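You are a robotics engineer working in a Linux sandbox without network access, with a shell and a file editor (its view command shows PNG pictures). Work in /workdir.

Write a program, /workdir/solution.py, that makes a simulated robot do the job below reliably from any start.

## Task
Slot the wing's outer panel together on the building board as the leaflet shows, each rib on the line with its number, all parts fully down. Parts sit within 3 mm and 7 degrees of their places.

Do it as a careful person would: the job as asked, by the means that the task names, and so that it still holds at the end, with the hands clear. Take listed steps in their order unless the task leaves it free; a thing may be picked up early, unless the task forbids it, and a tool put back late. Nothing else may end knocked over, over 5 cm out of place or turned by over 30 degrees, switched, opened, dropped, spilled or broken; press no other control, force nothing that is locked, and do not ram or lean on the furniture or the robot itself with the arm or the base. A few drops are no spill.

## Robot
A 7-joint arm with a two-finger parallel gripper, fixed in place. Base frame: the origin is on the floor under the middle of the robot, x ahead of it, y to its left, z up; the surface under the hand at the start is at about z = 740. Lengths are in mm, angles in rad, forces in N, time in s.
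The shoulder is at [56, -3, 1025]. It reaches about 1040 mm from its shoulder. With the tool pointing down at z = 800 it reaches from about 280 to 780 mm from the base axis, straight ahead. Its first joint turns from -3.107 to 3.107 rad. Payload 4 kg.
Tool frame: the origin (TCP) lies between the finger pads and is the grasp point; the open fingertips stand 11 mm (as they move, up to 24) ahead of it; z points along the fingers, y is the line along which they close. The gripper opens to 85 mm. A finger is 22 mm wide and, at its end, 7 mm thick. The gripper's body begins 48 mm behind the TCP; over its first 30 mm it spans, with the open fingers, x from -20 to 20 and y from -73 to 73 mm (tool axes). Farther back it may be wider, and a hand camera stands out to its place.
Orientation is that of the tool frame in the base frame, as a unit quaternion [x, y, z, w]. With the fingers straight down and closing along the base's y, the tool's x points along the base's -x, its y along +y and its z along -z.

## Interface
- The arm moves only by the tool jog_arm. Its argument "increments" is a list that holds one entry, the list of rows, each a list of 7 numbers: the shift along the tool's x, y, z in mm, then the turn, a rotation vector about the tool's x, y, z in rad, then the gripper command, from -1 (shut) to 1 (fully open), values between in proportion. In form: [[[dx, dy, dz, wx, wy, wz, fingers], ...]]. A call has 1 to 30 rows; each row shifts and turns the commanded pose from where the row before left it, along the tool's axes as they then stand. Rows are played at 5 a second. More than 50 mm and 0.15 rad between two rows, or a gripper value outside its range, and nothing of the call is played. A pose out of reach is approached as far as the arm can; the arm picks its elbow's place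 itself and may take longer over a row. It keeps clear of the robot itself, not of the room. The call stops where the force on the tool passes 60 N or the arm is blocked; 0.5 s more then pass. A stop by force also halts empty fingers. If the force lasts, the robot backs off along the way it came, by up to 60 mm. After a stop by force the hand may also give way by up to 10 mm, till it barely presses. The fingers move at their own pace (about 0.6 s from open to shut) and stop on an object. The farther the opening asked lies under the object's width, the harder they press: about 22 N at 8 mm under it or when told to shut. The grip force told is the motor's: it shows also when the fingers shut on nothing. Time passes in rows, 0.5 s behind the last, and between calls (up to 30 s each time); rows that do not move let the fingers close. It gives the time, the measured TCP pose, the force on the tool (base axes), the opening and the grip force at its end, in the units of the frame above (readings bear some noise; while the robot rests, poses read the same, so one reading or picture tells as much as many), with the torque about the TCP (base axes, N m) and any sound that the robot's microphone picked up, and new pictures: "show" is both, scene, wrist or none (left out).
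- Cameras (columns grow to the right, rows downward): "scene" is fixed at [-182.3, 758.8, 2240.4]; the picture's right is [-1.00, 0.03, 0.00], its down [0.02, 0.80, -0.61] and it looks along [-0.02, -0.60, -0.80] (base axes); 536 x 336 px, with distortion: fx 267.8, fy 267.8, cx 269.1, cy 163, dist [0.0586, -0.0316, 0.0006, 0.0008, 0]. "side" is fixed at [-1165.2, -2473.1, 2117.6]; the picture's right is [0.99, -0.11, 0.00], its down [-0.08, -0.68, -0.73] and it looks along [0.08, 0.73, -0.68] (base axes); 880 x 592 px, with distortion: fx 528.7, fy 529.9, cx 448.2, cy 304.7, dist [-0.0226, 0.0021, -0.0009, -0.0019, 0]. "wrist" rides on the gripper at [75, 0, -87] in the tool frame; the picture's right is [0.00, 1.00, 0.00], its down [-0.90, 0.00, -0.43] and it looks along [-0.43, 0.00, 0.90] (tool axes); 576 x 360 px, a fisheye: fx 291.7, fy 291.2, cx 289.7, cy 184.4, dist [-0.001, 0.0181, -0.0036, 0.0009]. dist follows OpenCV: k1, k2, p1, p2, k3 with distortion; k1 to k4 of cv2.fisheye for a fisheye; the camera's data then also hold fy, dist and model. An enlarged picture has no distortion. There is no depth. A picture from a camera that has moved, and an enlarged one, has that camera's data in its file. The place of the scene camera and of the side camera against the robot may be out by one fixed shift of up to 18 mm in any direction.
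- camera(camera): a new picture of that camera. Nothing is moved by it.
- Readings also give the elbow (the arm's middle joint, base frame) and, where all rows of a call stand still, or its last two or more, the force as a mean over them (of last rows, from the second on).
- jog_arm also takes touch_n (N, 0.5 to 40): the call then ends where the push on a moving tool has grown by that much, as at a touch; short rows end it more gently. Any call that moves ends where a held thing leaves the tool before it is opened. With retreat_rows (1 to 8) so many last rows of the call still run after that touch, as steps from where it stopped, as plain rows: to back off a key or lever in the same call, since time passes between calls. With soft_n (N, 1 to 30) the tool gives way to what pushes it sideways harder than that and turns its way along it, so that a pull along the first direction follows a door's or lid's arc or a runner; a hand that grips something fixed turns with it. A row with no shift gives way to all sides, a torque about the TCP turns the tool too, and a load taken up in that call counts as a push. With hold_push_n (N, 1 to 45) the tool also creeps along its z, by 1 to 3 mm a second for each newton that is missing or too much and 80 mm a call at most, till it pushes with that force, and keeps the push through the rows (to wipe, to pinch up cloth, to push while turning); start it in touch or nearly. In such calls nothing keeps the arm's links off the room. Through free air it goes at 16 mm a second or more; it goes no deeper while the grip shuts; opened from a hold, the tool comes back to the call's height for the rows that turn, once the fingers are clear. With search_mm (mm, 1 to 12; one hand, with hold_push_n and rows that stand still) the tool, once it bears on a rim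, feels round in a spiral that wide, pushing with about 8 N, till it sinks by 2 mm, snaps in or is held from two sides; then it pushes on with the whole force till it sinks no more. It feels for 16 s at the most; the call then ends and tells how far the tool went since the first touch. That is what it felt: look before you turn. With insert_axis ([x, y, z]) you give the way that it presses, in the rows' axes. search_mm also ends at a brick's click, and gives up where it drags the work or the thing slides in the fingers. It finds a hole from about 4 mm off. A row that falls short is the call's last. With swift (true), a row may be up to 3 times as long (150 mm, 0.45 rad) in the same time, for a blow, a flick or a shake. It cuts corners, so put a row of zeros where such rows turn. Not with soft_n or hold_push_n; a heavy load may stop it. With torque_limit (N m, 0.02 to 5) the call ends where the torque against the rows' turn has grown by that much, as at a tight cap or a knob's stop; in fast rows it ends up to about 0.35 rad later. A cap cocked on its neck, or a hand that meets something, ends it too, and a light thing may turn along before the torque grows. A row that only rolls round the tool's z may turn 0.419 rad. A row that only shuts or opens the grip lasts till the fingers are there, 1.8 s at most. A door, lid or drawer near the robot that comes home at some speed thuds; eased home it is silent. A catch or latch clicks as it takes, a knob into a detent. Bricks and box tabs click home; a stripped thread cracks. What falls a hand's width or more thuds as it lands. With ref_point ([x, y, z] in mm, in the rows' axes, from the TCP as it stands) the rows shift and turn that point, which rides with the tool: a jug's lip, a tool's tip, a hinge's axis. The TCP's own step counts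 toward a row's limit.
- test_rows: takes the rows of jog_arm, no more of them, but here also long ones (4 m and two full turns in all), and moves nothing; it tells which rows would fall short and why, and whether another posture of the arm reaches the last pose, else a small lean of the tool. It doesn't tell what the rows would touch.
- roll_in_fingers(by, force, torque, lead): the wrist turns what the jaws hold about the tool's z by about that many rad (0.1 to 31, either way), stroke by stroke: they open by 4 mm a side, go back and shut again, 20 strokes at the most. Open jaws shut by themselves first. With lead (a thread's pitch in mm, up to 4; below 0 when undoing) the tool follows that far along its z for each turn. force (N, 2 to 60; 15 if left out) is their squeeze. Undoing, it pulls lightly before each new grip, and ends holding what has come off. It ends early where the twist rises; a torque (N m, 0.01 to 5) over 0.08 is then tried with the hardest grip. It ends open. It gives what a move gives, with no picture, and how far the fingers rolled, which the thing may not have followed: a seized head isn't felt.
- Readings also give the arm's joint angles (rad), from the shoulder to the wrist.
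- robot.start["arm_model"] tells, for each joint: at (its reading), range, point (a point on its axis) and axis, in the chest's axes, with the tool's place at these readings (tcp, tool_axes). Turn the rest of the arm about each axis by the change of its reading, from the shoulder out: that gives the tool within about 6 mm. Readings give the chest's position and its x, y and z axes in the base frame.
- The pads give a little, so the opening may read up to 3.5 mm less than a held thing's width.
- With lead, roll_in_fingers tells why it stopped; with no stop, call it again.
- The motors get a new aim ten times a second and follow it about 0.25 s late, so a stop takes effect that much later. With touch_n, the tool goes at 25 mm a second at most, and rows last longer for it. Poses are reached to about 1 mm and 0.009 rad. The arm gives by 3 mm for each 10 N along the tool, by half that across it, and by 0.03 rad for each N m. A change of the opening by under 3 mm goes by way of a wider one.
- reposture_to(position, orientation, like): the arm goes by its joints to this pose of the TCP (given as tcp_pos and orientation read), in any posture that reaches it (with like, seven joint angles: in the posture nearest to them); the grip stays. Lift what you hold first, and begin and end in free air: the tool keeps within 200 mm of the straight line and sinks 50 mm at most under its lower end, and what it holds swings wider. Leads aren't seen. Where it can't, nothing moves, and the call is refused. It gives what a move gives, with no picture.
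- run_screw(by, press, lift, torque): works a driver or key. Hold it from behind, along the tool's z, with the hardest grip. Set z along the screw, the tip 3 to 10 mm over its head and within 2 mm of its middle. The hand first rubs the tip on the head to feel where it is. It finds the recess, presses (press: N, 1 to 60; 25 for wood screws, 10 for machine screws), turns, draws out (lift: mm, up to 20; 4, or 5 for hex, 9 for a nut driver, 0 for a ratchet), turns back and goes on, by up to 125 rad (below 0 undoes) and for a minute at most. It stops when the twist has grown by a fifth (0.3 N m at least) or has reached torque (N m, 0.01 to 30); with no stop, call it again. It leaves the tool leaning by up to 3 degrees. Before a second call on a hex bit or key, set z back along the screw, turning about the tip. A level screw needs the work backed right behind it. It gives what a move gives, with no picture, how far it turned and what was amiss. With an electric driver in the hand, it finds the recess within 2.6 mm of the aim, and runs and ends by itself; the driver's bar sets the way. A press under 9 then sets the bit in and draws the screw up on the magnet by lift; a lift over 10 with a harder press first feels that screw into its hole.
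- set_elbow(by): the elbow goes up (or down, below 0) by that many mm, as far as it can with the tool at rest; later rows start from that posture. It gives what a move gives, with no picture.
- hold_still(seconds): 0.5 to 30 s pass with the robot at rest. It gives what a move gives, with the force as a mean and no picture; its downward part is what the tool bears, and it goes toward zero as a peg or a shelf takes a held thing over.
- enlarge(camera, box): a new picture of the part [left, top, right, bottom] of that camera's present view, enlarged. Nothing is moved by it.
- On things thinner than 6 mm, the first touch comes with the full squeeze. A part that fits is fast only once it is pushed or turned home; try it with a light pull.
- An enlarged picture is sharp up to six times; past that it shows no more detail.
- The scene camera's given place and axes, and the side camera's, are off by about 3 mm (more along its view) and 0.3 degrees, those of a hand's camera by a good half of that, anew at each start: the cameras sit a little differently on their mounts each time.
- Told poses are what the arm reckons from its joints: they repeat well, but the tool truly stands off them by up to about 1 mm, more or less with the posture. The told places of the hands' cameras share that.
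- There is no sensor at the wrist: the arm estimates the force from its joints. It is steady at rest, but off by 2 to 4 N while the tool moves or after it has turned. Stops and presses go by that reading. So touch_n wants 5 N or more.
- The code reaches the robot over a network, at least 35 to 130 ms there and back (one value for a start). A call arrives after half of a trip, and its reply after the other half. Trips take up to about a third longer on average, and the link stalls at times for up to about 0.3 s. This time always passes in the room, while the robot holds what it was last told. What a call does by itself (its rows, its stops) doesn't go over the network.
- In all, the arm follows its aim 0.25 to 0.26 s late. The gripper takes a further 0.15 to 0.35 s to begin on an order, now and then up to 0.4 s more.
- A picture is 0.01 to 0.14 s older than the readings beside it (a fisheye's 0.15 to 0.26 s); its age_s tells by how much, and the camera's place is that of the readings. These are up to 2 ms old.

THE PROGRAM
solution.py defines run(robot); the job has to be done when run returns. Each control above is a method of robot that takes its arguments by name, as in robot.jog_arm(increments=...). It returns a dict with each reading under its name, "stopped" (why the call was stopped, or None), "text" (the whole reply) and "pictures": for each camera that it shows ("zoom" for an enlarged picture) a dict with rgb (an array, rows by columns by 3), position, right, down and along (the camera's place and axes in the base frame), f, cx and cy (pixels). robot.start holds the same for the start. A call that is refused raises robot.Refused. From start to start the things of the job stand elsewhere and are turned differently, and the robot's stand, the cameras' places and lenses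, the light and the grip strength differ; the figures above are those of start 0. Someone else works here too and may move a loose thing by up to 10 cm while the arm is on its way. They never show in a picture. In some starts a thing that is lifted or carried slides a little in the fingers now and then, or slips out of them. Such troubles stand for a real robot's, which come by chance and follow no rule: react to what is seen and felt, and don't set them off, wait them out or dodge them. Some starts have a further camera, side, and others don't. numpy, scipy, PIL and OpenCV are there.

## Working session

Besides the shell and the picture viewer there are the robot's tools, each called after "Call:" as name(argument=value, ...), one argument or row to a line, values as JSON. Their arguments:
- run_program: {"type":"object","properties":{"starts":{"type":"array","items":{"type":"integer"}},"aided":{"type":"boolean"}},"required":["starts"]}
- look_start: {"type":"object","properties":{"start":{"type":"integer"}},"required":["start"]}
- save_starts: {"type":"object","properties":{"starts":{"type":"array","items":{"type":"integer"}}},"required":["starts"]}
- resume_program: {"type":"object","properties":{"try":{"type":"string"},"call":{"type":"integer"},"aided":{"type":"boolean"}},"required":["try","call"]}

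Start 0 reads:
time: 0.0
tcp_pos: [298.0, -381.5, 1077.0]
orientation: [-0.001, 1.0, -0.001, 0.001]
contact_force: [0.0, 0.0, 0.0]
torque: [0.0, 0.0, 0.0]
finger_gap: 85.1
grip_force: 0.1
joint angles: [-0.883, 0.33, 0.195, 1.361, -0.065, 1.456, -2.063]
elbow: [143.1, -110.0, 1422.0]
chest position: [-0.0, 0.1, 1024.8]
chest axes: [[1.0, 0.0004, 0.0], [-0.0004, 1.0, 0.0], [0.0, 0.0, 1.0]]
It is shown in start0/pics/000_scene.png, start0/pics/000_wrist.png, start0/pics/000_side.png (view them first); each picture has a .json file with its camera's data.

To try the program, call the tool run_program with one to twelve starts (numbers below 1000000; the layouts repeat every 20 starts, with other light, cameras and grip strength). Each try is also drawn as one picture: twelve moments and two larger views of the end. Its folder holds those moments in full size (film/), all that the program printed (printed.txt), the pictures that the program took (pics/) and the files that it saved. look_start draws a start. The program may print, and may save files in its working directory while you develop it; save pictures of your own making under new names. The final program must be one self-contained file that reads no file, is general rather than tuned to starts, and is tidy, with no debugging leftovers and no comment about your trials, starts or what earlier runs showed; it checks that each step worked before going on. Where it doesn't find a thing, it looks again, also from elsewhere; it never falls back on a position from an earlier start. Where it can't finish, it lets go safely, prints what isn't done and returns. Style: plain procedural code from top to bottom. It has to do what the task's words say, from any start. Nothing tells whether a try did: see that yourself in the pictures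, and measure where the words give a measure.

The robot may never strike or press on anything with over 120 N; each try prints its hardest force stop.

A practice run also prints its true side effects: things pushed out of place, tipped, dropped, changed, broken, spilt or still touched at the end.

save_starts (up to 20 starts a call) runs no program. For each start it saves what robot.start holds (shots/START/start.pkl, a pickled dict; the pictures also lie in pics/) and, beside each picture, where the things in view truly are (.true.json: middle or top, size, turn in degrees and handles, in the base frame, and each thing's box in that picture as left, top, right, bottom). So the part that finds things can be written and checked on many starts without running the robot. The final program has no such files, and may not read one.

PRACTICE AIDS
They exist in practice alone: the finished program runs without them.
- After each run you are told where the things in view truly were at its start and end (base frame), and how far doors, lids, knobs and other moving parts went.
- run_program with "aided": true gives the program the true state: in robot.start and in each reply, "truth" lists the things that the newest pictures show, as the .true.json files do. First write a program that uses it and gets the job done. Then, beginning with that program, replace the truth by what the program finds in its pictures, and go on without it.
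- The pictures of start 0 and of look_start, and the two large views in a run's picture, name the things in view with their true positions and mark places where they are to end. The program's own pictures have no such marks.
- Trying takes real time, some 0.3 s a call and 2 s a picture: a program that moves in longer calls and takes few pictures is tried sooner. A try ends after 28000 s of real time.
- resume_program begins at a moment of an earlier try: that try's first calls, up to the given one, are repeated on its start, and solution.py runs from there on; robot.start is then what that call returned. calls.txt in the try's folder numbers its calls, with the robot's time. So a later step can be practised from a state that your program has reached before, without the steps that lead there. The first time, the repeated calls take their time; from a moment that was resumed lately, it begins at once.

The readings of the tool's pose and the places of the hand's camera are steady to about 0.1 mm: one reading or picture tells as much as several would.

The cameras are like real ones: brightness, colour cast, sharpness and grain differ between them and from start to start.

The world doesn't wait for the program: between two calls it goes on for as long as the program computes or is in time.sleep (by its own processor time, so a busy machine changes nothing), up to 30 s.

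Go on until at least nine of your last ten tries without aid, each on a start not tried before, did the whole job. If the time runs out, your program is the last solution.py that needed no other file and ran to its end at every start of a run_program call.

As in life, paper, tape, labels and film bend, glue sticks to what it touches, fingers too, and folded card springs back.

```bash
cd /workdir; ls -laR . | head -50; cat start0/pics/*.json; nproc; free -g; python3 -V
```

```text
.:
total 16
drwxr-xr-x  4 agent agent 4096 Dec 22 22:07 .
drwxr-xr-x 22 root  root  4096 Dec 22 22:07 ..
drwxr-xr-x  2 agent agent 4096 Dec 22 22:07 pics
drwxr-xr-x  3 agent agent 4096 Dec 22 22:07 start0

./pics:
total 8
drwxr-xr-x 2 agent agent 4096 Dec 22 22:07 .
drwxr-xr-x 4 agent agent 4096 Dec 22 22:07 ..

./start0:
total 12
drwxr-xr-x 3 agent agent 4096 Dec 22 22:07 .
drwxr-xr-x 4 agent agent 4096 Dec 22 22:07 ..
drwxr-xr-x 2 agent agent 4096 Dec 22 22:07 pics

./start0/pics:
total 1248
drwxr-xr-x 2 agent agent   4096 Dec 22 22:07 .
drwxr-xr-x 3 agent agent   4096 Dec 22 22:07 ..
-rw-r--r-- 1 agent agent    274 Jan  1  1970 000_scene.json
-rw-r--r-- 1 agent agent 313925 Jan  1  1970 000_scene.png
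-rw-r--r-- 1 agent agent    280 Jan  1  1970 000_side.json
-rw-r--r-- 1 agent agent 678868 Jan  1  1970 000_side.png
-rw-r--r-- 1 agent agent    271 Jan  1  1970 000_wrist.json
-rw-r--r-- 1 agent agent 258151 Jan  1  1970 000_wrist.png
{"position": [-182.3, 758.8, 2240.4], "right": [-0.9997, 0.0256, 0.0], "down": [0.0203, 0.7958, -0.6052], "along": [-0.0155, -0.605, -0.7961], "f": 267.8, "cx": 269.1, "cy": 163.0, "fy": 267.8, "dist": [0.0586, -0.0316, 0.0006, 0.0008, 0], "model": "radial", "age_s": 0.025}{"position": [-1165.2, -2473.1, 2117.6], "right": [0.9938, -0.1109, 0.0], "down": [-0.0755, -0.6763, -0.7328], "along": [0.0813, 0.7283, -0.6805], "f": 528.7, "cx": 448.2, "cy": 304.7, "fy": 529.9, "dist": [-0.0226, 0.0021, -0.0009, -0.0019, 0], "model": "radial", "age_s": 0.025}{"position": [222.2, -381.7, 1163.8], "right": [-0.002, 1.0, -0.0022], "down": [0.9016, 0.0027, 0.4326], "along": [0.4326, -0.0011, -0.9016], "f": 291.7, "cx": 289.7, "cy": 184.4, "fy": 291.2, "dist": [-0.001, 0.0181, -0.0036, 0.0009], "model": "fisheye", "age_s": 0.221}2
               total        used        free      shared  buff/cache   available
Mem:               3           0           3           0           0           3
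Swap:              0           0           0
Python 3.13.15
```

View /workdir/start0/pics/000_scene.png

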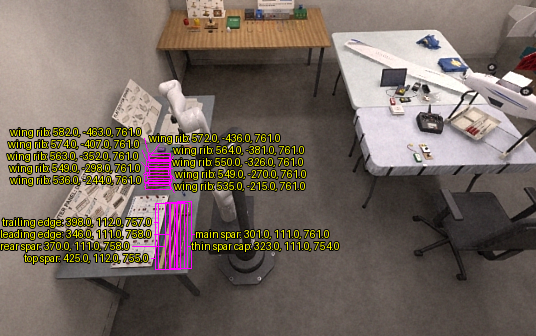

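View /workdir/start0/pics/000_wrist.png

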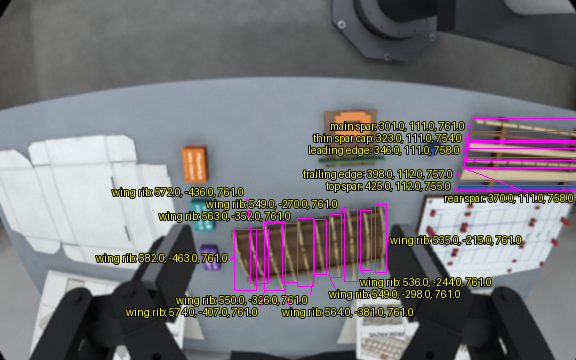

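View /workdir/start0/pics/000_side.png

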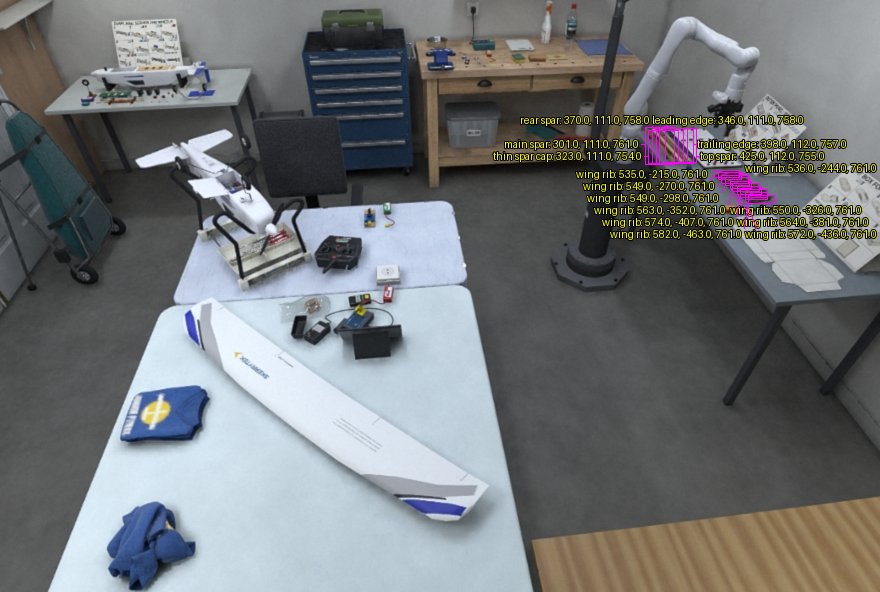

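Call:
save_starts(
  starts=[0,1,2,3,4,5,6,7,8,9,10,11,12,13,14,15,16,17,18,19],
)

```text
shots/0: start.pkl, pics/000_scene.true.json, pics/000_wrist.true.json, pics/000_side.true.json
shots/1: start.pkl, pics/000_scene.true.json, pics/000_wrist.true.json, pics/000_side.true.json
shots/2: start.pkl, pics/000_scene.true.json, pics/000_wrist.true.json, pics/000_side.true.json
shots/3: start.pkl, pics/000_scene.true.json, pics/000_wrist.true.json, pics/000_side.true.json
shots/4: start.pkl, pics/000_scene.true.json, pics/000_wrist.true.json, pics/000_side.true.json
shots/5: start.pkl, pics/000_scene.true.json, pics/000_wrist.true.json, pics/000_side.true.json
shots/6: start.pkl, pics/000_scene.true.json, pics/000_wrist.true.json, pics/000_side.true.json
shots/7: start.pkl, pics/000_scene.true.json, pics/000_wrist.true.json, pics/000_side.true.json
shots/8: start.pkl, pics/000_scene.true.json, pics/000_wrist.true.json, pics/000_side.true.json
shots/9: start.pkl, pics/000_scene.true.json, pics/000_wrist.true.json, pics/000_side.true.json
shots/10: start.pkl, pics/000_scene.true.json, pics/000_wrist.true.json, pics/000_side.true.json
shots/11: start.pkl, pics/000_scene.true.json, pics/000_wrist.true.json, pics/000_side.true.json
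shots/12: start.pkl, pics/000_scene.true.json, pics/000_wrist.true.json, pics/000_side.true.json
shots/13: start.pkl, pics/000_scene.true.json, pics/000_wrist.true.json, pics/000_side.true.json
shots/14: start.pkl, pics/000_scene.true.json, pics/000_wrist.true.json, pics/000_side.true.json
shots/15: start.pkl, pics/000_scene.true.json, pics/000_wrist.true.json, pics/000_side.true.json
shots/16: start.pkl, pics/000_scene.true.json, pics/000_wrist.true.json, pics/000_side.true.json
shots/17: start.pkl, pics/000_scene.true.json, pics/000_wrist.true.json, pics/000_side.true.json
shots/18: start.pkl, pics/000_scene.true.json, pics/000_wrist.true.json, pics/000_side.true.json
shots/19: start.pkl, pics/000_scene.true.json, pics/000_wrist.true.json, pics/000_side.true.json
```

```bash
cd /workdir; ls -la shots/0 shots/0/pics; cat shots/0/pics/000_scene.true.json; echo; python3 -c "
import pickle
d=pickle.load(open('shots/0/start.pkl','rb'))
for k,v in d.items():
    if k=='pictures':
        for c,p in v.items():
            print(c,{a:(b if a!='rgb' else b.shape) for a,b in p.items()})
    else: print(k,v)
"; pip list 2>/dev/null
```

```text
shots/0:
total 2680
drwxr-xr-x  3 agent agent    4096 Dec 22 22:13 .
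drwxr-xr-x 22 agent agent    4096 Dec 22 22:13 ..
drwxr-xr-x  2 agent agent    4096 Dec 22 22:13 pics
-rw-r--r--  1 agent agent 2728645 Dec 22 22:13 start.pkl

shots/0/pics:
total 1248
drwxr-xr-x 2 agent agent   4096 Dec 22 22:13 .
drwxr-xr-x 3 agent agent   4096 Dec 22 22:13 ..
-rw-r--r-- 1 agent agent    274 Jan  1  1970 000_scene.json
-rw-r--r-- 1 agent agent 311268 Jan  1  1970 000_scene.png
-rw-r--r-- 1 agent agent   2725 Jan  1  1970 000_scene.true.json
-rw-r--r-- 1 agent agent    280 Jan  1  1970 000_side.json
-rw-r--r-- 1 agent agent 690109 Jan  1  1970 000_side.png
-rw-r--r-- 1 agent agent   2725 Jan  1  1970 000_side.true.json
-rw-r--r-- 1 agent agent    271 Jan  1  1970 000_wrist.json
-rw-r--r-- 1 agent agent 241176 Jan  1  1970 000_wrist.png
-rw-r--r-- 1 agent agent   2725 Jan  1  1970 000_wrist.true.json
{"time_s": 0.0, "things": [{"name": "main spar", "centre": [301.0, 111.0, 761.0], "size": [392.0, 4.0, 18.0], "yaw": -90.0, "tilt": 0, "foot_top_z": [752.0, 770.0], "box": [177, 201, 191, 268]}, {"name": "thin spar cap", "centre": [323.0, 111.0, 754.0], "size": [392.0, 5.0, 5.0], "yaw": -90.0, "tilt": 0, "foot_top_z": [752.0, 757.0], "box": [174, 203, 187, 268]}, {"name": "leading edge", "centre": [346.0, 111.0, 758.0], "size": [391.0, 10.0, 13.0], "yaw": -90.0, "tilt": 0, "foot_top_z": [752.0, 765.0], "box": [169, 202, 184, 268]}, {"name": "rear spar", "centre": [370.0, 111.0, 758.0], "size": [392.0, 4.0, 12.0], "yaw": -90.0, "tilt": 0, "foot_top_z": [752.0, 764.0], "box": [165, 202, 180, 269]}, {"name": "trailing edge", "centre": [398.0, 112.0, 757.0], "size": [391.0, 22.0, 10.0], "yaw": -90.0, "tilt": 0, "foot_top_z": [752.0, 761.0], "box": [158, 203, 176, 269]}, {"name": "top spar", "centre": [425.0, 112.0, 755.0], "size": [392.0, 6.0, 6.0], "yaw": -90.0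, "tilt": 0, "foot_top_z": [752.0, 758.0], "box": [155, 203, 170, 269]}, {"name": "wing rib", "centre": [535.0, -215.0, 761.0], "size": [3.0, 150.0, 29.0], "yaw": -79.0, "tilt": 0, "foot_top_z": [746.0, 775.0], "box": [145, 183, 170, 189]}, {"name": "wing rib", "centre": [536.0, -244.0, 761.0], "size": [3.0, 130.0, 29.0], "yaw": -79.0, "tilt": 0, "foot_top_z": [746.0, 775.0], "box": [148, 180, 169, 185]}, {"name": "wing rib", "centre": [549.0, -270.0, 761.0], "size": [3.0, 165.0, 29.0], "yaw": -79.0, "tilt": 0, "foot_top_z": [746.0, 775.0], "box": [144, 175, 171, 182]}, {"name": "wing rib", "centre": [549.0, -298.0, 761.0], "size": [3.0, 140.0, 29.0], "yaw": -79.0, "tilt": 0, "foot_top_z": [746.0, 775.0], "box": [147, 172, 170, 178]}, {"name": "wing rib", "centre": [550.0, -326.0, 761.0], "size": [3.0, 120.0, 29.0], "yaw": -79.0, "tilt": 0, "foot_top_z": [746.0, 775.0], "box": [149, 169, 168, 175]}, {"name": "wing rib", "centre": [563.0, -352.0, 761.0], "size": [3.0, 156.0, 29.0], "yaw": -79.0, "tilt": 0, "foot_top_z": [746.0, 775.0], "box": [145, 166, 170, 172]}, {"name": "wing rib", "centre": [564.0, -381.0, 761.0], "size": [3.0, 136.0, 29.0], "yaw": -79.0, "tilt": 0, "foot_top_z": [746.0, 775.0], "box": [148, 163, 169, 168]}, {"name": "wing rib", "centre": [574.0, -407.0, 761.0], "size": [3.0, 160.0, 29.0], "yaw": -79.0, "tilt": 0, "foot_top_z": [746.0, 775.0], "box": [146, 160, 170, 166]}, {"name": "wing rib", "centre": [572.0, -436.0, 761.0], "size": [3.0, 126.0, 29.0], "yaw": -79.0, "tilt": 0, "foot_top_z": [746.0, 775.0], "box": [149, 156, 169, 161]}, {"name": "wing rib", "centre": [582.0, -463.0, 761.0], "size": [3.0, 146.0, 29.0], "yaw": -79.0, "tilt": 0, "foot_top_z": [746.0, 775.0], "box": [148, 153, 170, 159]}]}
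stopped None
text time: 0.0
tcp_pos: [298.0, -381.5, 1077.0]
orientation: [-0.001, 1.0, -0.001, 0.001]
contact_force: [0.0, 0.0, 0.0]
torque: [0.0, 0.0, 0.0]
finger_gap: 85.1
grip_force: 0.1
joint angles: [-0.883, 0.33, 0.195, 1.361, -0.065, 1.456, -2.063]
elbow: [143.1, -110.0, 1422.0]
chest position: [-0.0, 0.1, 1024.8]
chest axes: [[1.0, 0.0004, 0.0], [-0.0004, 1.0, 0.0], [0.0, 0.0, 1.0]]
time 0.0
tcp_pos [298.0, -381.5, 1077.0]
orientation [-0.001, 1.0, -0.001, 0.001]
contact_force [0.0, 0.0, 0.0]
torque [0.0, 0.0, 0.0]
finger_gap 85.1
grip_force 0.1
joint angles [-0.883, 0.33, 0.195, 1.361, -0.065, 1.456, -2.063]
elbow [143.1, -110.0, 1422.0]
chest position [-0.0, 0.1, 1024.8]
chest axes [[1.0, 0.0004, 0.0], [-0.0004, 1.0, 0.0], [0.0, 0.0, 1.0]]
scene {'position': array([-182.3,  758.8, 2240.4]), 'right': array([-0.9997,  0.0256,  0.    ]), 'down': array([ 0.0203,  0.7958, -0.6052]), 'along': array([-0.0155, -0.605 , -0.7961]), 'f': 267.8, 'cx': 269.1, 'cy': 163.0, 'fy': 267.8, 'dist': array([ 0.0586, -0.0316,  0.0006,  0.0008,  0.    ]), 'model': 'radial', 'age_s': 0.025, 'rgb': (336, 536, 3)}
wrist {'position': array([ 222.2, -381.7, 1163.8]), 'right': array([-0.002 ,  1.    , -0.0022]), 'down': array([0.9016, 0.0027, 0.4326]), 'along': array([ 0.4326, -0.0011, -0.9016]), 'f': 291.7, 'cx': 289.7, 'cy': 184.4, 'fy': 291.2, 'dist': array([-0.001 ,  0.0181, -0.0036,  0.0009]), 'model': 'fisheye', 'age_s': 0.221, 'rgb': (360, 576, 3)}
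side {'position': array([-1165.2, -2473.1,  2117.6]), 'right': array([ 0.9938, -0.1109,  0.    ]), 'down': array([-0.0755, -0.6763, -0.7328]), 'along': array([ 0.0813,  0.7283, -0.6805]), 'f': 528.7, 'cx': 448.2, 'cy': 304.7, 'fy': 529.9, 'dist': array([-0.0226,  0.0021, -0.0009, -0.0019,  0.    ]), 'model': 'radial', 'age_s': 0.025, 'rgb': (592, 880, 3)}
arm_model {'at': [-0.88366, 0.32969, 0.19565, 1.36066, -0.06493, 1.45508, -2.06315], 'range': [[-3.05433, 3.05433], [-2.19911, 2.19911], [-3.05433, 3.05433], [0.03491, 2.53073], [-3.05433, 3.05433], [-2.04204, 2.04204], [-3.05433, 3.05433]], 'point': [[60.0, 0.0, -128.4], [55.8, -3.4, 0.0], [94.1, -60.1, 199.0], [142.9, -109.7, 397.7], [246.8, -288.9, 373.7], [296.9, -381.5, 361.7], [297.4, -381.6, 194.2]], 'axis': [[0.0, 0.0, 1.0], [0.7731, 0.6343, 0.0], [-0.2054, 0.2503, -0.9461], [0.875, 0.4801, -0.0629], [-0.4716, 0.8745, 0.1133], [0.8802, 0.4746, 0.0015], [-0.0023, 0.0012, 1.0]], 'slides': [False, False, False, False, False, False, False], 'tcp': [297.8, -381.8, 52.2], 'tool_axes': [[-1.0, -0.0022, -0.0023], [-0.0022, 1.0, -0.0012], [0.0023, -0.0012, -1.0]]}
```

```bash
cd /workdir; cat > summ.py <<'E'
import json,pickle,numpy as np
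from PIL import Image
ims=[];ws=[]
for s in range(20):
    d=pickle.load(open(f'shots/{s}/start.pkl','rb'))
    t=json.load(open(f'shots/{s}/pics/000_scene.true.json'))['things']
    print(s,d['tcp_pos'],d['orientation'],d['chest position'],list(d['pictures']),d['joint angles'], d['pictures']['wrist']['rgb'].shape, d['pictures']['wrist']['f'],d['pictures']['scene']['position'])
    print('   ',[(x['name'][:6],x['centre'],x['yaw']) for x in t if x['name']!='wing rib'])
    r=[x for x in t if x['name']=='wing rib']
    print('   ',len(r),r[0]['centre'],r[-1]['centre'],r[0]['yaw'],[x['size'][1] for x in r])
    ims.append(d['pictures']['scene']['rgb']);ws.append(d['pictures']['wrist']['rgb'])
def mont(ims,n,c):
    h=max(i.shape[0] for i in ims);w=max(i.shape[1] for i in ims)
    o=np.zeros((h*((len(ims)+c-1)//c),w*c,3),np.uint8)
    for k,i in enumerate(ims): o[k//c*h:k//c*h+i.shape[0],k%c*w:k%c*w+i.shape[1]]=i
    Image.fromarray(o).save(n)
mont(ims[:12],'pics/m_scene.png',3);mont(ws[:12],'pics/m_wrist.png',3)
E
python3 summ.py; python3 -c "import cv2,scipy,numpy;print(cv2.__version__,scipy.__version__,numpy.__version__)"; python3 -c "import matplotlib"
```

```text
0 [298.0, -381.5, 1077.0] [-0.001, 1.0, -0.001, 0.001] [-0.0, 0.1, 1024.8] ['scene', 'wrist', 'side'] [-0.883, 0.33, 0.195, 1.361, -0.065, 1.456, -2.063] (360, 576, 3) 291.7 [-182.3  758.8 2240.4]
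    [('main s', [301.0, 111.0, 761.0], -90.0), ('thin s', [323.0, 111.0, 754.0], -90.0), ('leadin', [346.0, 111.0, 758.0], -90.0), ('rear s', [370.0, 111.0, 758.0], -90.0), ('traili', [398.0, 112.0, 757.0], -90.0), ('top sp', [425.0, 112.0, 755.0], -90.0)]
    10 [535.0, -215.0, 761.0] [582.0, -463.0, 761.0] -79.0 [150.0, 130.0, 165.0, 140.0, 120.0, 156.0, 136.0, 160.0, 126.0, 146.0]
1 [337.5, 356.1, 1057.1] [0.001, 1.0, 0.001, 0.0] [-0.0, -0.2, 1024.8] ['scene', 'wrist', 'side'] [0.853, 0.346, -0.077, 1.4, 0.026, 1.396, 2.211] (360, 576, 3) 291.7 [ 1244.9 -2146.2  2208.1]
    [('main s', [232.0, 386.0, 761.0], -43.0), ('thin s', [247.0, 402.0, 754.0], -43.0), ('leadin', [263.0, 419.0, 758.0], -43.0), ('rear s', [279.0, 436.0, 758.0], -43.0), ('traili', [298.0, 457.0, 757.0], -43.0), ('top sp', [317.0, 476.0, 755.0], -43.0)]
    10 [622.0, 384.0, 761.0] [774.0, 183.0, 761.0] -53.0 [150.0, 130.0, 165.0, 140.0, 120.0, 156.0, 136.0, 160.0, 126.0, 146.0]
2 [421.1, 186.5, 1015.3] [-0.002, 1.0, 0.0, 0.001] [0.1, -0.1, 1024.7] ['scene', 'wrist', 'side'] [-0.031, 0.34, -0.688, 1.634, 0.225, 1.248, 2.445] (360, 576, 3) 291.7 [ -985.3 -2379.9  2095.9]
    [('main s', [289.0, 195.0, 761.0], -91.0), ('thin s', [311.0, 195.0, 754.0], -91.0), ('leadin', [334.0, 195.0, 758.0], -91.0), ('rear s', [358.0, 194.0, 758.0], -91.0), ('traili', [386.0, 193.0, 757.0], -91.0), ('top sp', [413.0, 193.0, 755.0], -91.0)]
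    10 [507.0, -104.0, 761.0] [548.0, -353.0, 761.0] -80.0 [150.0, 130.0, 165.0, 140.0, 120.0, 156.0, 136.0, 160.0, 126.0, 146.0]
3 [30.3, 459.1, 1029.2] [0.0, 1.0, 0.0, 0.0] [-0.1, 0.1, 1024.7] ['scene', 'wrist', 'side'] [1.616, 0.379, -0.024, 1.44, 0.009, 1.323, 1.503] (360, 576, 3) 291.7 [ 1078.3 -2260.2  1962. ]
    [('main s', [43.0, 438.0, 761.0], -43.0), ('thin s', [58.0, 454.0, 754.0], -43.0), ('leadin', [74.0, 471.0, 758.0], -43.0), ('rear s', [90.0, 489.0, 758.0], -43.0), ('traili', [109.0, 509.0, 757.0], -43.0), ('top sp', [127.0, 529.0, 755.0], -43.0)]
    10 [405.0, 455.0, 761.0] [549.0, 248.0, 761.0] -55.0 [150.0, 130.0, 165.0, 140.0, 120.0, 156.0, 136.0, 160.0, 126.0, 146.0]
4 [167.2, 428.1, 1036.3] [0.0, 1.0, 0.0, 0.0] [-0.0, -0.1, 1024.9] ['scene', 'wrist', 'side'] [1.251, 0.335, -0.099, 1.485, 0.033, 1.325, 1.789] (360, 576, 3) 291.7 [  478.7 -2533.3  2266.8]
    [('main s', [169.0, 326.0, 761.0], -45.0), ('thin s', [185.0, 341.0, 754.0], -45.0), ('leadin', [201.0, 357.0, 758.0], -45.0), ('rear s', [218.0, 375.0, 758.0], -45.0), ('traili', [237.0, 394.0, 757.0], -45.0), ('top sp', [257.0, 414.0, 755.0], -45.0)]
    10 [511.0, 299.0, 761.0] [695.0, 127.0, 761.0] -43.0 [150.0, 130.0, 165.0, 140.0, 120.0, 156.0, 136.0, 160.0, 126.0, 146.0]
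5 [444.2, 119.8, 1047.8] [0.0, 1.0, 0.0, 0.0] [-0.0, 0.2, 1024.8] ['scene', 'wrist', 'side'] [-0.452, 0.428, -1.107, 1.559, 0.386, 1.395, 2.456] (360, 576, 3) 291.7 [-625.3  832.5 1956.7]
    [('main s', [112.0, 435.0, 761.0], -45.0), ('thin s', [128.0, 450.0, 754.0], -45.0), ('leadin', [144.0, 466.0, 758.0], -45.0), ('rear s', [161.0, 483.0, 758.0], -45.0), ('traili', [181.0, 503.0, 757.0], -45.0), ('top sp', [200.0, 522.0, 755.0], -45.0)]
    10 [500.0, 458.0, 761.0] [630.0, 241.0, 761.0] -59.0 [150.0, 130.0, 165.0, 140.0, 120.0, 156.0, 136.0, 160.0, 126.0, 146.0]
6 [392.3, 325.2, 1016.6] [0.0, 1.0, 0.0, 0.0] [-0.1, 0.1, 1024.9] ['scene', 'wrist', 'side'] [0.677, 0.403, -0.141, 1.45, 0.058, 1.292, 2.32] (360, 576, 3) 291.7 [-1249.8   810.9  2167.8]
    [('main s', [77.0, 412.0, 761.0], -44.0), ('thin s', [92.0, 428.0, 754.0], -44.0), ('leadin', [108.0, 444.0, 758.0], -44.0), ('rear s', [125.0, 462.0, 758.0], -44.0), ('traili', [144.0, 482.0, 757.0], -44.0), ('top sp', [163.0, 501.0, 755.0], -44.0)]
    10 [459.0, 427.0, 761.0] [622.0, 235.0, 761.0] -49.0 [150.0, 130.0, 165.0, 140.0, 120.0, 156.0, 136.0, 160.0, 126.0, 146.0]
7 [514.6, 251.7, 1011.7] [0.0, 1.0, 0.0, 0.0] [-0.0, 0.2, 1024.7] ['scene', 'wrist', 'side'] [0.251, 0.572, -0.452, 1.243, 0.244, 1.377, 2.454] (360, 576, 3) 291.7 [-934.2  815.8 2246. ]
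    [('main s', [228.0, 405.0, 761.0], -46.0), ('thin s', [243.0, 420.0, 754.0], -46.0), ('leadin', [260.0, 436.0, 758.0], -46.0), ('rear s', [277.0, 453.0, 758.0], -46.0), ('traili', [297.0, 473.0, 757.0], -46.0), ('top sp', [316.0, 492.0, 755.0], -46.0)]
    10 [570.0, 409.0, 761.0] [766.0, 250.0, 761.0] -39.0 [150.0, 130.0, 165.0, 140.0, 120.0, 156.0, 136.0, 160.0, 126.0, 146.0]
8 [359.5, 310.2, 1057.2] [0.0, 1.0, -0.001, -0.001] [-0.2, -0.1, 1024.8] ['scene', 'wrist', 'side'] [0.737, 0.3, -0.089, 1.464, 0.026, 1.381, 2.316] (360, 576, 3) 291.7 [-388.3  869.  2044. ]
    [('main s', [253.0, 454.0, 761.0], -44.0), ('thin s', [269.0, 470.0, 754.0], -44.0), ('leadin', [285.0, 486.0, 758.0], -44.0), ('rear s', [302.0, 503.0, 758.0], -44.0), ('traili', [321.0, 523.0, 757.0], -44.0), ('top sp', [340.0, 543.0, 755.0], -44.0)]
    10 [609.0, 445.0, 761.0] [759.0, 242.0, 761.0] -53.0 [150.0, 130.0, 165.0, 140.0, 120.0, 156.0, 136.0, 160.0, 126.0, 146.0]
9 [56.7, 371.8, 1079.2] [0.0, 1.0, 0.0, 0.0] [0.1, 0.1, 1024.7] ['scene', 'wrist', 'side'] [1.573, 0.148, -0.003, 1.59, 0.0, 1.403, 1.566] (360, 576, 3) 291.7 [-1224.6   870.7  1729.7]
    [('main s', [159.0, 407.0, 761.0], -45.0), ('thin s', [175.0, 422.0, 754.0], -45.0), ('leadin', [191.0, 438.0, 758.0], -45.0), ('rear s', [208.0, 455.0, 758.0], -45.0), ('traili', [228.0, 475.0, 757.0], -45.0), ('top sp', [247.0, 494.0, 755.0], -45.0)]
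    10 [545.0, 392.0, 761.0] [732.0, 223.0, 761.0] -42.0 [150.0, 130.0, 165.0, 140.0, 120.0, 156.0, 136.0, 160.0, 126.0, 146.0]
10 [-41.0, 374.5, 1100.8] [-0.001, 1.0, 0.001, 0.0] [-0.1, 0.2, 1024.9] ['scene', 'wrist', 'side'] [1.281, 0.243, -0.717, 1.466, 0.161, 1.489, 1.145] (360, 576, 3) 291.7 [-1438.1   323.3  1780.4]
    [('main s', [113.0, 436.0, 761.0], -43.0), ('thin s', [129.0, 452.0, 754.0], -43.0), ('leadin', [144.0, 469.0, 758.0], -43.0), ('rear s', [161.0, 486.0, 758.0], -43.0), ('traili', [180.0, 507.0, 757.0], -43.0), ('top sp', [198.0, 526.0, 755.0], -43.0)]
    10 [485.0, 468.0, 761.0] [645.0, 273.0, 761.0] -50.0 [150.0, 130.0, 165.0, 140.0, 120.0, 156.0, 136.0, 160.0, 126.0, 146.0]
11 [191.2, 323.7, 1097.7] [0.001, 1.0, -0.001, -0.001] [-0.0, 0.0, 1024.8] ['scene', 'wrist', 'side'] [1.18, 0.089, 0.0, 1.599, -0.002, 1.456, 1.96] (360, 576, 3) 291.7 [ 1045.5 -2400.1  2051.9]
    [('main s', [192.0, 422.0, 761.0], -44.0), ('thin s', [208.0, 438.0, 754.0], -44.0), ('leadin', [223.0, 454.0, 758.0], -44.0), ('rear s', [240.0, 472.0, 758.0], -44.0), ('traili', [259.0, 492.0, 757.0], -44.0), ('top sp', [278.0, 512.0, 755.0], -44.0)]
    10 [565.0, 406.0, 761.0] [748.0, 232.0, 761.0] -43.0 [150.0, 130.0, 165.0, 140.0, 120.0, 156.0, 136.0, 160.0, 126.0, 146.0]
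12 [459.9, 13.9, 1019.6] [0.001, 1.0, 0.001, 0.0] [0.1, -0.0, 1024.7] ['scene', 'wrist', 'side'] [2.236, -0.738, 1.515, 1.688, 0.738, 1.52, 2.356] (360, 576, 3) 291.7 [-404.9  851.8 2291.7]
    [('main s', [288.0, 293.0, 761.0], -92.0), ('thin s', [310.0, 292.0, 754.0], -92.0), ('leadin', [333.0, 291.0, 758.0], -92.0), ('rear s', [357.0, 290.0, 758.0], -92.0), ('traili', [385.0, 288.0, 757.0], -92.0), ('top sp', [412.0, 287.0, 755.0], -92.0)]
    10 [494.0, 11.0, 761.0] [593.0, -220.0, 761.0] -66.0 [150.0, 130.0, 165.0, 140.0, 120.0, 156.0, 136.0, 160.0, 126.0, 146.0]
13 [-68.5, 437.8, 1060.6] [0.0, 1.0, 0.0, 0.0] [-0.0, -0.2, 1024.8] ['scene', 'wrist', 'side'] [1.559, 0.393, -0.45, 1.363, 0.169, 1.424, 1.138] (360, 576, 3) 291.7 [ 1001.1 -2117.6  2218.2]
    [('main s', [59.0, 422.0, 761.0], -45.0), ('thin s', [75.0, 438.0, 754.0], -45.0), ('leadin', [91.0, 454.0, 758.0], -45.0), ('rear s', [109.0, 471.0, 758.0], -45.0), ('traili', [128.0, 490.0, 757.0], -45.0), ('top sp', [148.0, 509.0, 755.0], -45.0)]
    10 [375.0, 435.0, 761.0] [569.0, 273.0, 761.0] -40.0 [150.0, 130.0, 165.0, 140.0, 120.0, 156.0, 136.0, 160.0, 126.0, 146.0]
14 [426.0, 172.2, 1014.3] [-0.001, 1.0, -0.001, 0.0] [0.2, -0.0, 1024.8] ['scene', 'wrist', 'side'] [-0.065, 0.337, -0.684, 1.639, 0.225, 1.244, 2.48] (360, 576, 3) 291.7 [-688.9  569.4 2050.2]
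    [('main s', [265.0, 361.0, 761.0], -46.0), ('thin s', [281.0, 377.0, 754.0], -46.0), ('leadin', [298.0, 393.0, 758.0], -46.0), ('rear s', [315.0, 409.0, 758.0], -46.0), ('traili', [335.0, 429.0, 757.0], -46.0), ('top sp', [355.0, 447.0, 755.0], -46.0)]
    10 [597.0, 381.0, 761.0] [796.0, 226.0, 761.0] -38.0 [150.0, 130.0, 165.0, 140.0, 120.0, 156.0, 136.0, 160.0, 126.0, 146.0]
15 [247.0, 345.0, 1067.1] [0.0, 1.0, 0.001, 0.0] [-0.1, 0.0, 1024.7] ['scene', 'wrist', 'side'] [1.045, 0.201, -0.03, 1.564, 0.007, 1.375, 2.065] (360, 576, 3) 291.7 [ 1297.5 -1951.7  2315.7]
    [('main s', [193.0, 433.0, 761.0], -43.0), ('thin s', [209.0, 449.0, 754.0], -43.0), ('leadin', [224.0, 466.0, 758.0], -43.0), ('rear s', [241.0, 483.0, 758.0], -43.0), ('traili', [260.0, 503.0, 757.0], -43.0), ('top sp', [279.0, 523.0, 755.0], -43.0)]
    10 [562.0, 407.0, 761.0] [752.0, 241.0, 761.0] -41.0 [150.0, 130.0, 165.0, 140.0, 120.0, 156.0, 136.0, 160.0, 126.0, 146.0]
16 [243.1, 369.6, 1096.7] [0.0, 1.0, 0.0, 0.001] [0.1, 0.0, 1024.7] ['scene', 'wrist', 'side'] [1.093, 0.239, -0.019, 1.419, 0.005, 1.482, 2.03] (360, 576, 3) 291.7 [ 1250.7 -2002.1  2207.8]
    [('main s', [127.0, 427.0, 761.0], -47.0), ('thin s', [143.0, 442.0, 754.0], -47.0), ('leadin', [160.0, 458.0, 758.0], -47.0), ('rear s', [178.0, 474.0, 758.0], -47.0), ('traili', [198.0, 493.0, 757.0], -47.0), ('top sp', [218.0, 512.0, 755.0], -47.0)]
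    10 [501.0, 357.0, 761.0] [716.0, 226.0, 761.0] -31.0 [150.0, 130.0, 165.0, 140.0, 120.0, 156.0, 136.0, 160.0, 126.0, 146.0]
17 [105.6, 361.2, 1080.9] [0.0, 1.0, 0.0, 0.0] [0.0, -0.1, 1024.9] ['scene', 'wrist', 'side'] [1.438, 0.129, -0.003, 1.607, 0.0, 1.405, 1.7] (360, 576, 3) 291.7 [  156.9 -2731.4  2029.4]
    [('main s', [234.0, 317.0, 761.0], -48.0), ('thin s', [250.0, 332.0, 754.0], -48.0), ('leadin', [267.0, 348.0, 758.0], -48.0), ('rear s', [285.0, 364.0, 758.0], -48.0), ('traili', [306.0, 382.0, 757.0], -48.0), ('top sp', [326.0, 401.0, 755.0], -48.0)]
    10 [587.0, 326.0, 761.0] [761.0, 143.0, 761.0] -46.0 [150.0, 130.0, 165.0, 140.0, 120.0, 156.0, 136.0, 160.0, 126.0, 146.0]
18 [543.4, 3.2, 1007.6] [0.001, 1.0, 0.0, 0.0] [0.0, 0.1, 1024.8] ['scene', 'wrist', 'side'] [-0.517, 0.606, -0.915, 1.386, 0.476, 1.379, 2.74] (360, 576, 3) 291.7 [ 1220.6 -2216.3  2141.7]
    [('main s', [194.0, 301.0, 761.0], -45.0), ('thin s', [210.0, 316.0, 754.0], -45.0), ('leadin', [226.0, 332.0, 758.0], -45.0), ('rear s', [243.0, 349.0, 758.0], -45.0), ('traili', [263.0, 369.0, 757.0], -45.0), ('top sp', [282.0, 388.0, 755.0], -45.0)]
    10 [554.0, 244.0, 761.0] [747.0, 82.0, 761.0] -40.0 [150.0, 130.0, 165.0, 140.0, 120.0, 156.0, 136.0, 160.0, 126.0, 146.0]
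19 [343.6, 305.7, 1029.0] [-0.001, 1.0, 0.0, 0.0] [-0.1, 0.0, 1024.8] ['scene', 'wrist', 'side'] [0.782, 0.281, -0.051, 1.583, 0.014, 1.278, 2.309] (360, 576, 3) 291.7 [-1386.2 -2111.8  2238.9]
    [('main s', [292.0, 253.0, 761.0], -91.0), ('thin s', [314.0, 253.0, 754.0], -91.0), ('leadin', [337.0, 252.0, 758.0], -91.0), ('rear s', [361.0, 252.0, 758.0], -91.0), ('traili', [389.0, 251.0, 757.0], -91.0), ('top sp', [416.0, 251.0, 755.0], -91.0)]
    10 [544.0, -71.0, 761.0] [541.0, -323.0, 761.0] -90.0 [150.0, 130.0, 165.0, 140.0, 120.0, 156.0, 136.0, 160.0, 126.0, 146.0]
4.12.0 1.16.1 2.3.5Traceback (most recent call last):
  File "<string>", line 1, in <module>
    import matplotlib
ModuleNotFoundError: No module named 'matplotlib'
```

View /workdir/pics/m_wrist.png

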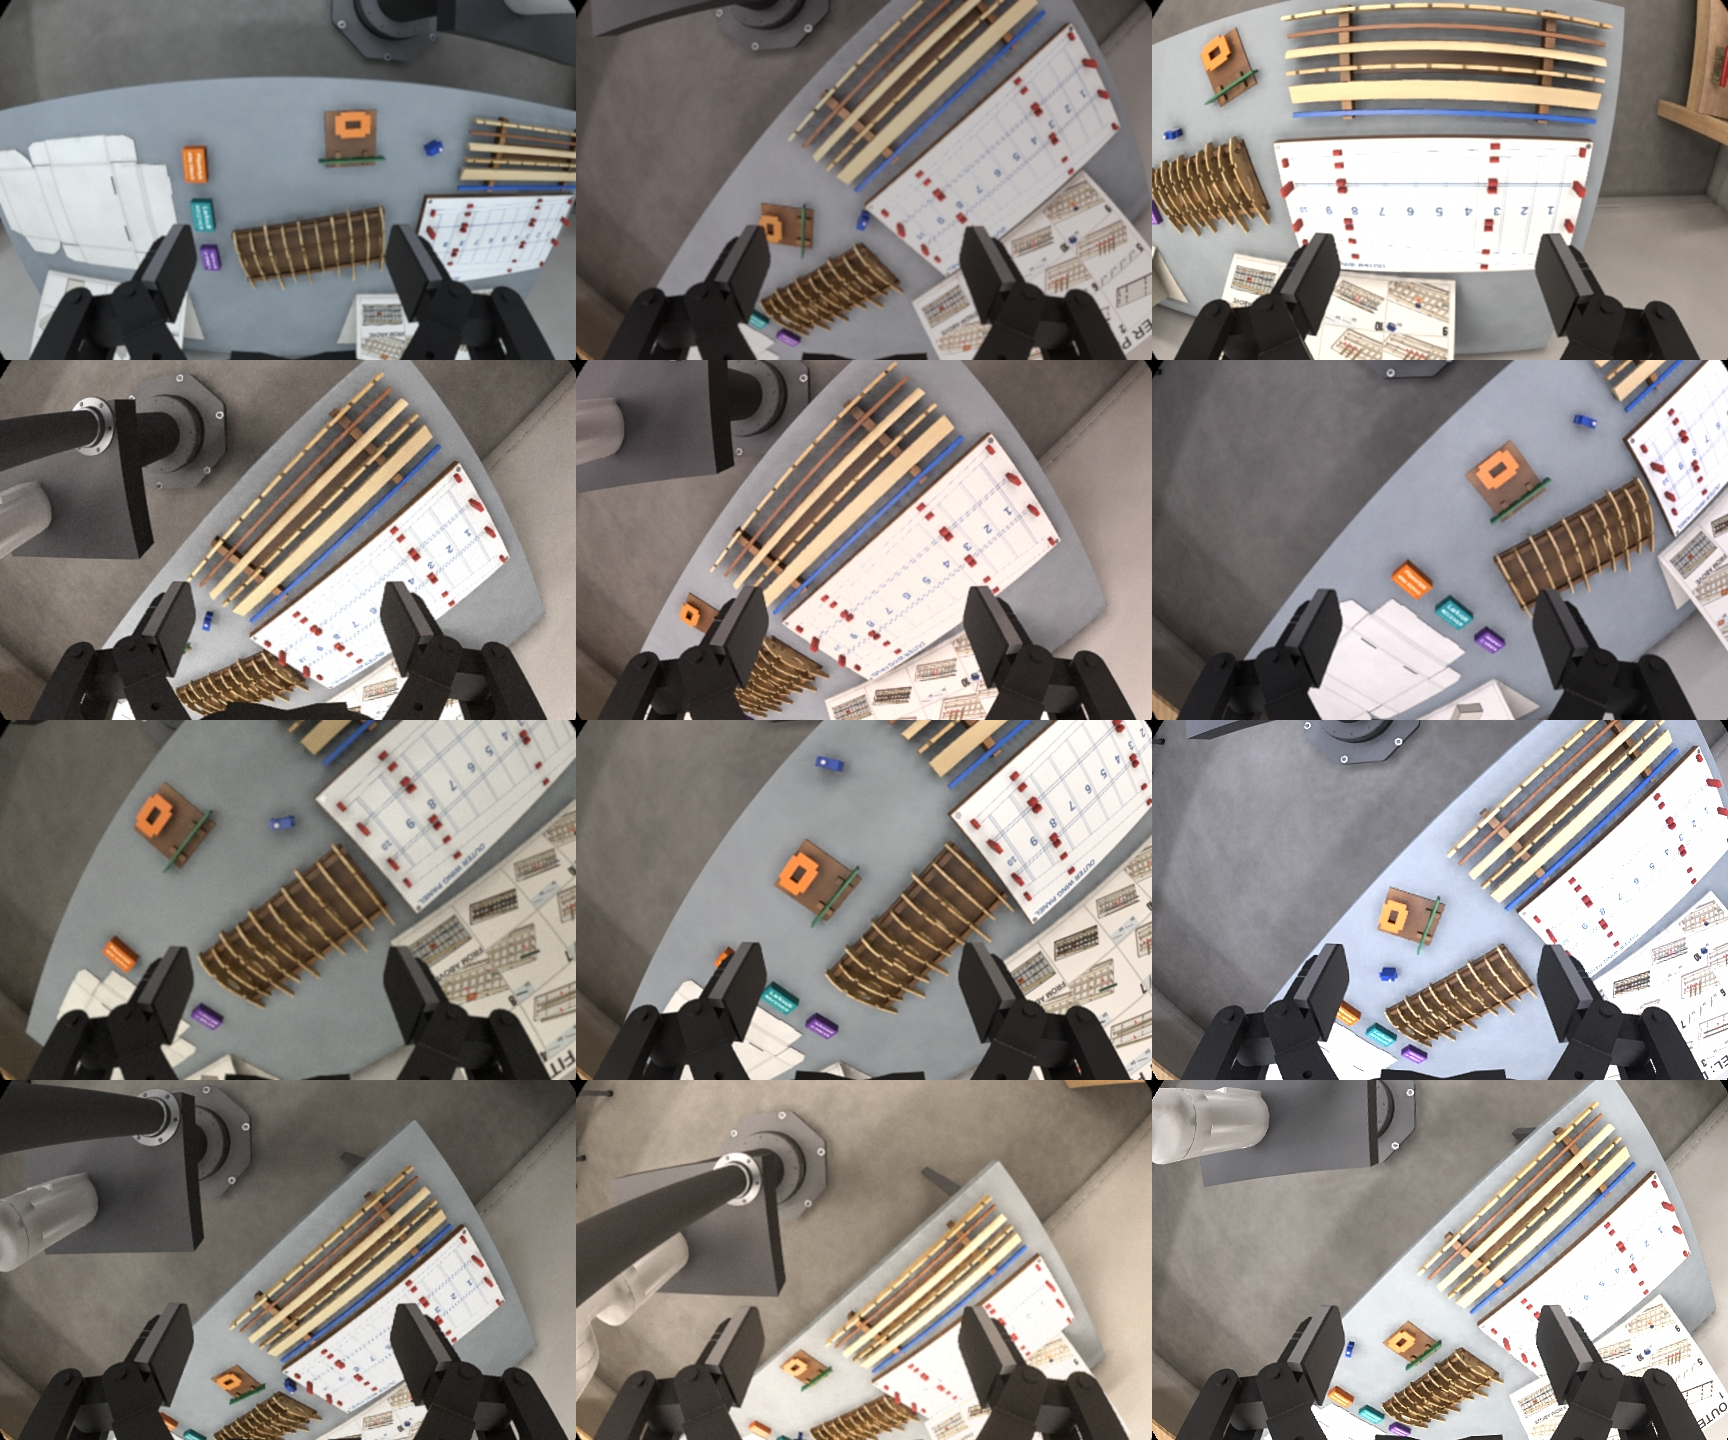

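View /workdir/pics/m_scene.png

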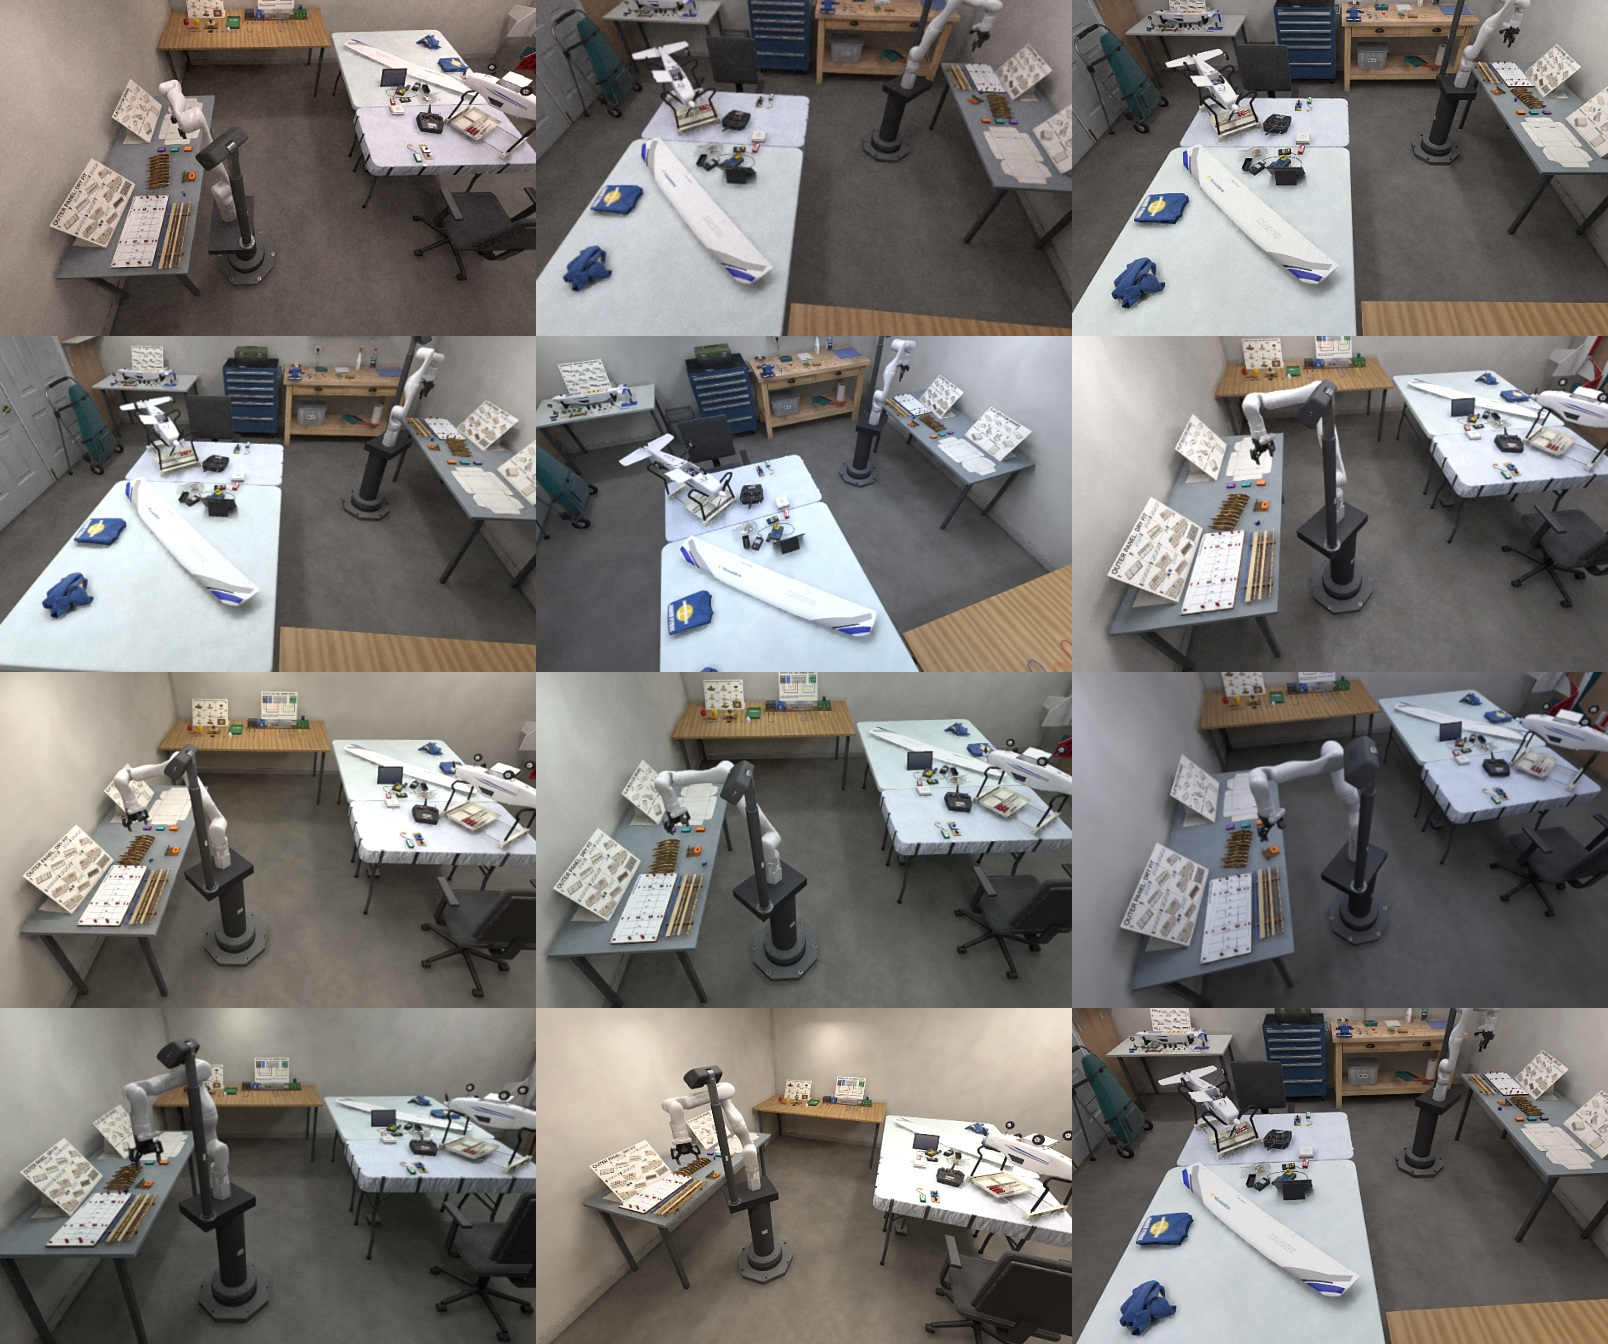

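```bash
cd /workdir; cat > lib0.py <<'E'
import numpy as np, cv2, pickle
from scipy.spatial.transform import Rotation as Rot
from PIL import Image
S={}
def pose(r): return np.array(r['tcp_pos'],float), Rot.from_quat(r['orientation']).as_matrix()
def down(yaw,pitch=0.0,roll=0.0):
    R0=np.array([[-1,0,0],[0,1,0],[0,0,-1.]])
    return Rot.from_euler('z',yaw).as_matrix()@R0@Rot.from_euler('y',pitch).as_matrix()@Rot.from_euler('x',roll).as_matrix()
def goto(robot,p,R,g=1,step=40,**kw):
    for it in range(2):
        p0,R0=pose(S['r'])
        p=np.array(p,float)
        rv=Rot.from_matrix(R0.T@R).as_rotvec()
        if it and np.linalg.norm(p-p0)<1.5 and np.linalg.norm(rv)<0.01: break
        n=int(max(1,np.ceil(np.linalg.norm(p-p0)/step),np.ceil(np.linalg.norm(rv)/0.13)))
        rows=[];Rc=R0
        for i in range(n):
            rows.append([*map(float,Rc.T@(p-p0)/n),*map(float,rv/n),g]);Rc=Rc@Rot.from_rotvec(rv/n).as_matrix()
        for k in range(0,n,30):
            S['r']=robot.jog_arm(increments=[rows[k:k+30]],**kw)
        p1,R1=pose(S['r'])
        print('goto',p,'err',(p1-p).round(2),Rot.from_matrix(R1.T@R).as_rotvec().round(4),S['r']['stopped'],S['r']['time'],S['r']['joint angles'])
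    return S['r']
E
cat lib0.py > solution.py; cat >> solution.py <<'E'
def run(robot):
    S['r']=robot.start
    goto(robot,[450,-200,1050],down(0))
    goto(robot,[560,30,1060],down(0,-0.35))
    r=robot.camera(camera='wrist'); print(r['text']); print({k:v for k,v in r['pictures']['wrist'].items() if k!='rgb'})
    r=robot.enlarge(camera='wrist',box=[130,40,450,300]); print(r['text']); print({k:(v if k!='rgb' else v.shape) for k,v in r['pictures']['zoom'].items()})
    for b in ([130,60,300,190],[280,60,450,190],[130,170,300,300],[280,170,450,300]):
        robot.enlarge(camera='wrist',box=b)
    goto(robot,[540,111,950],down(0))
    robot.camera(camera='wrist')
    print(S['r']['text'])
E
```

```text
(no output)
```

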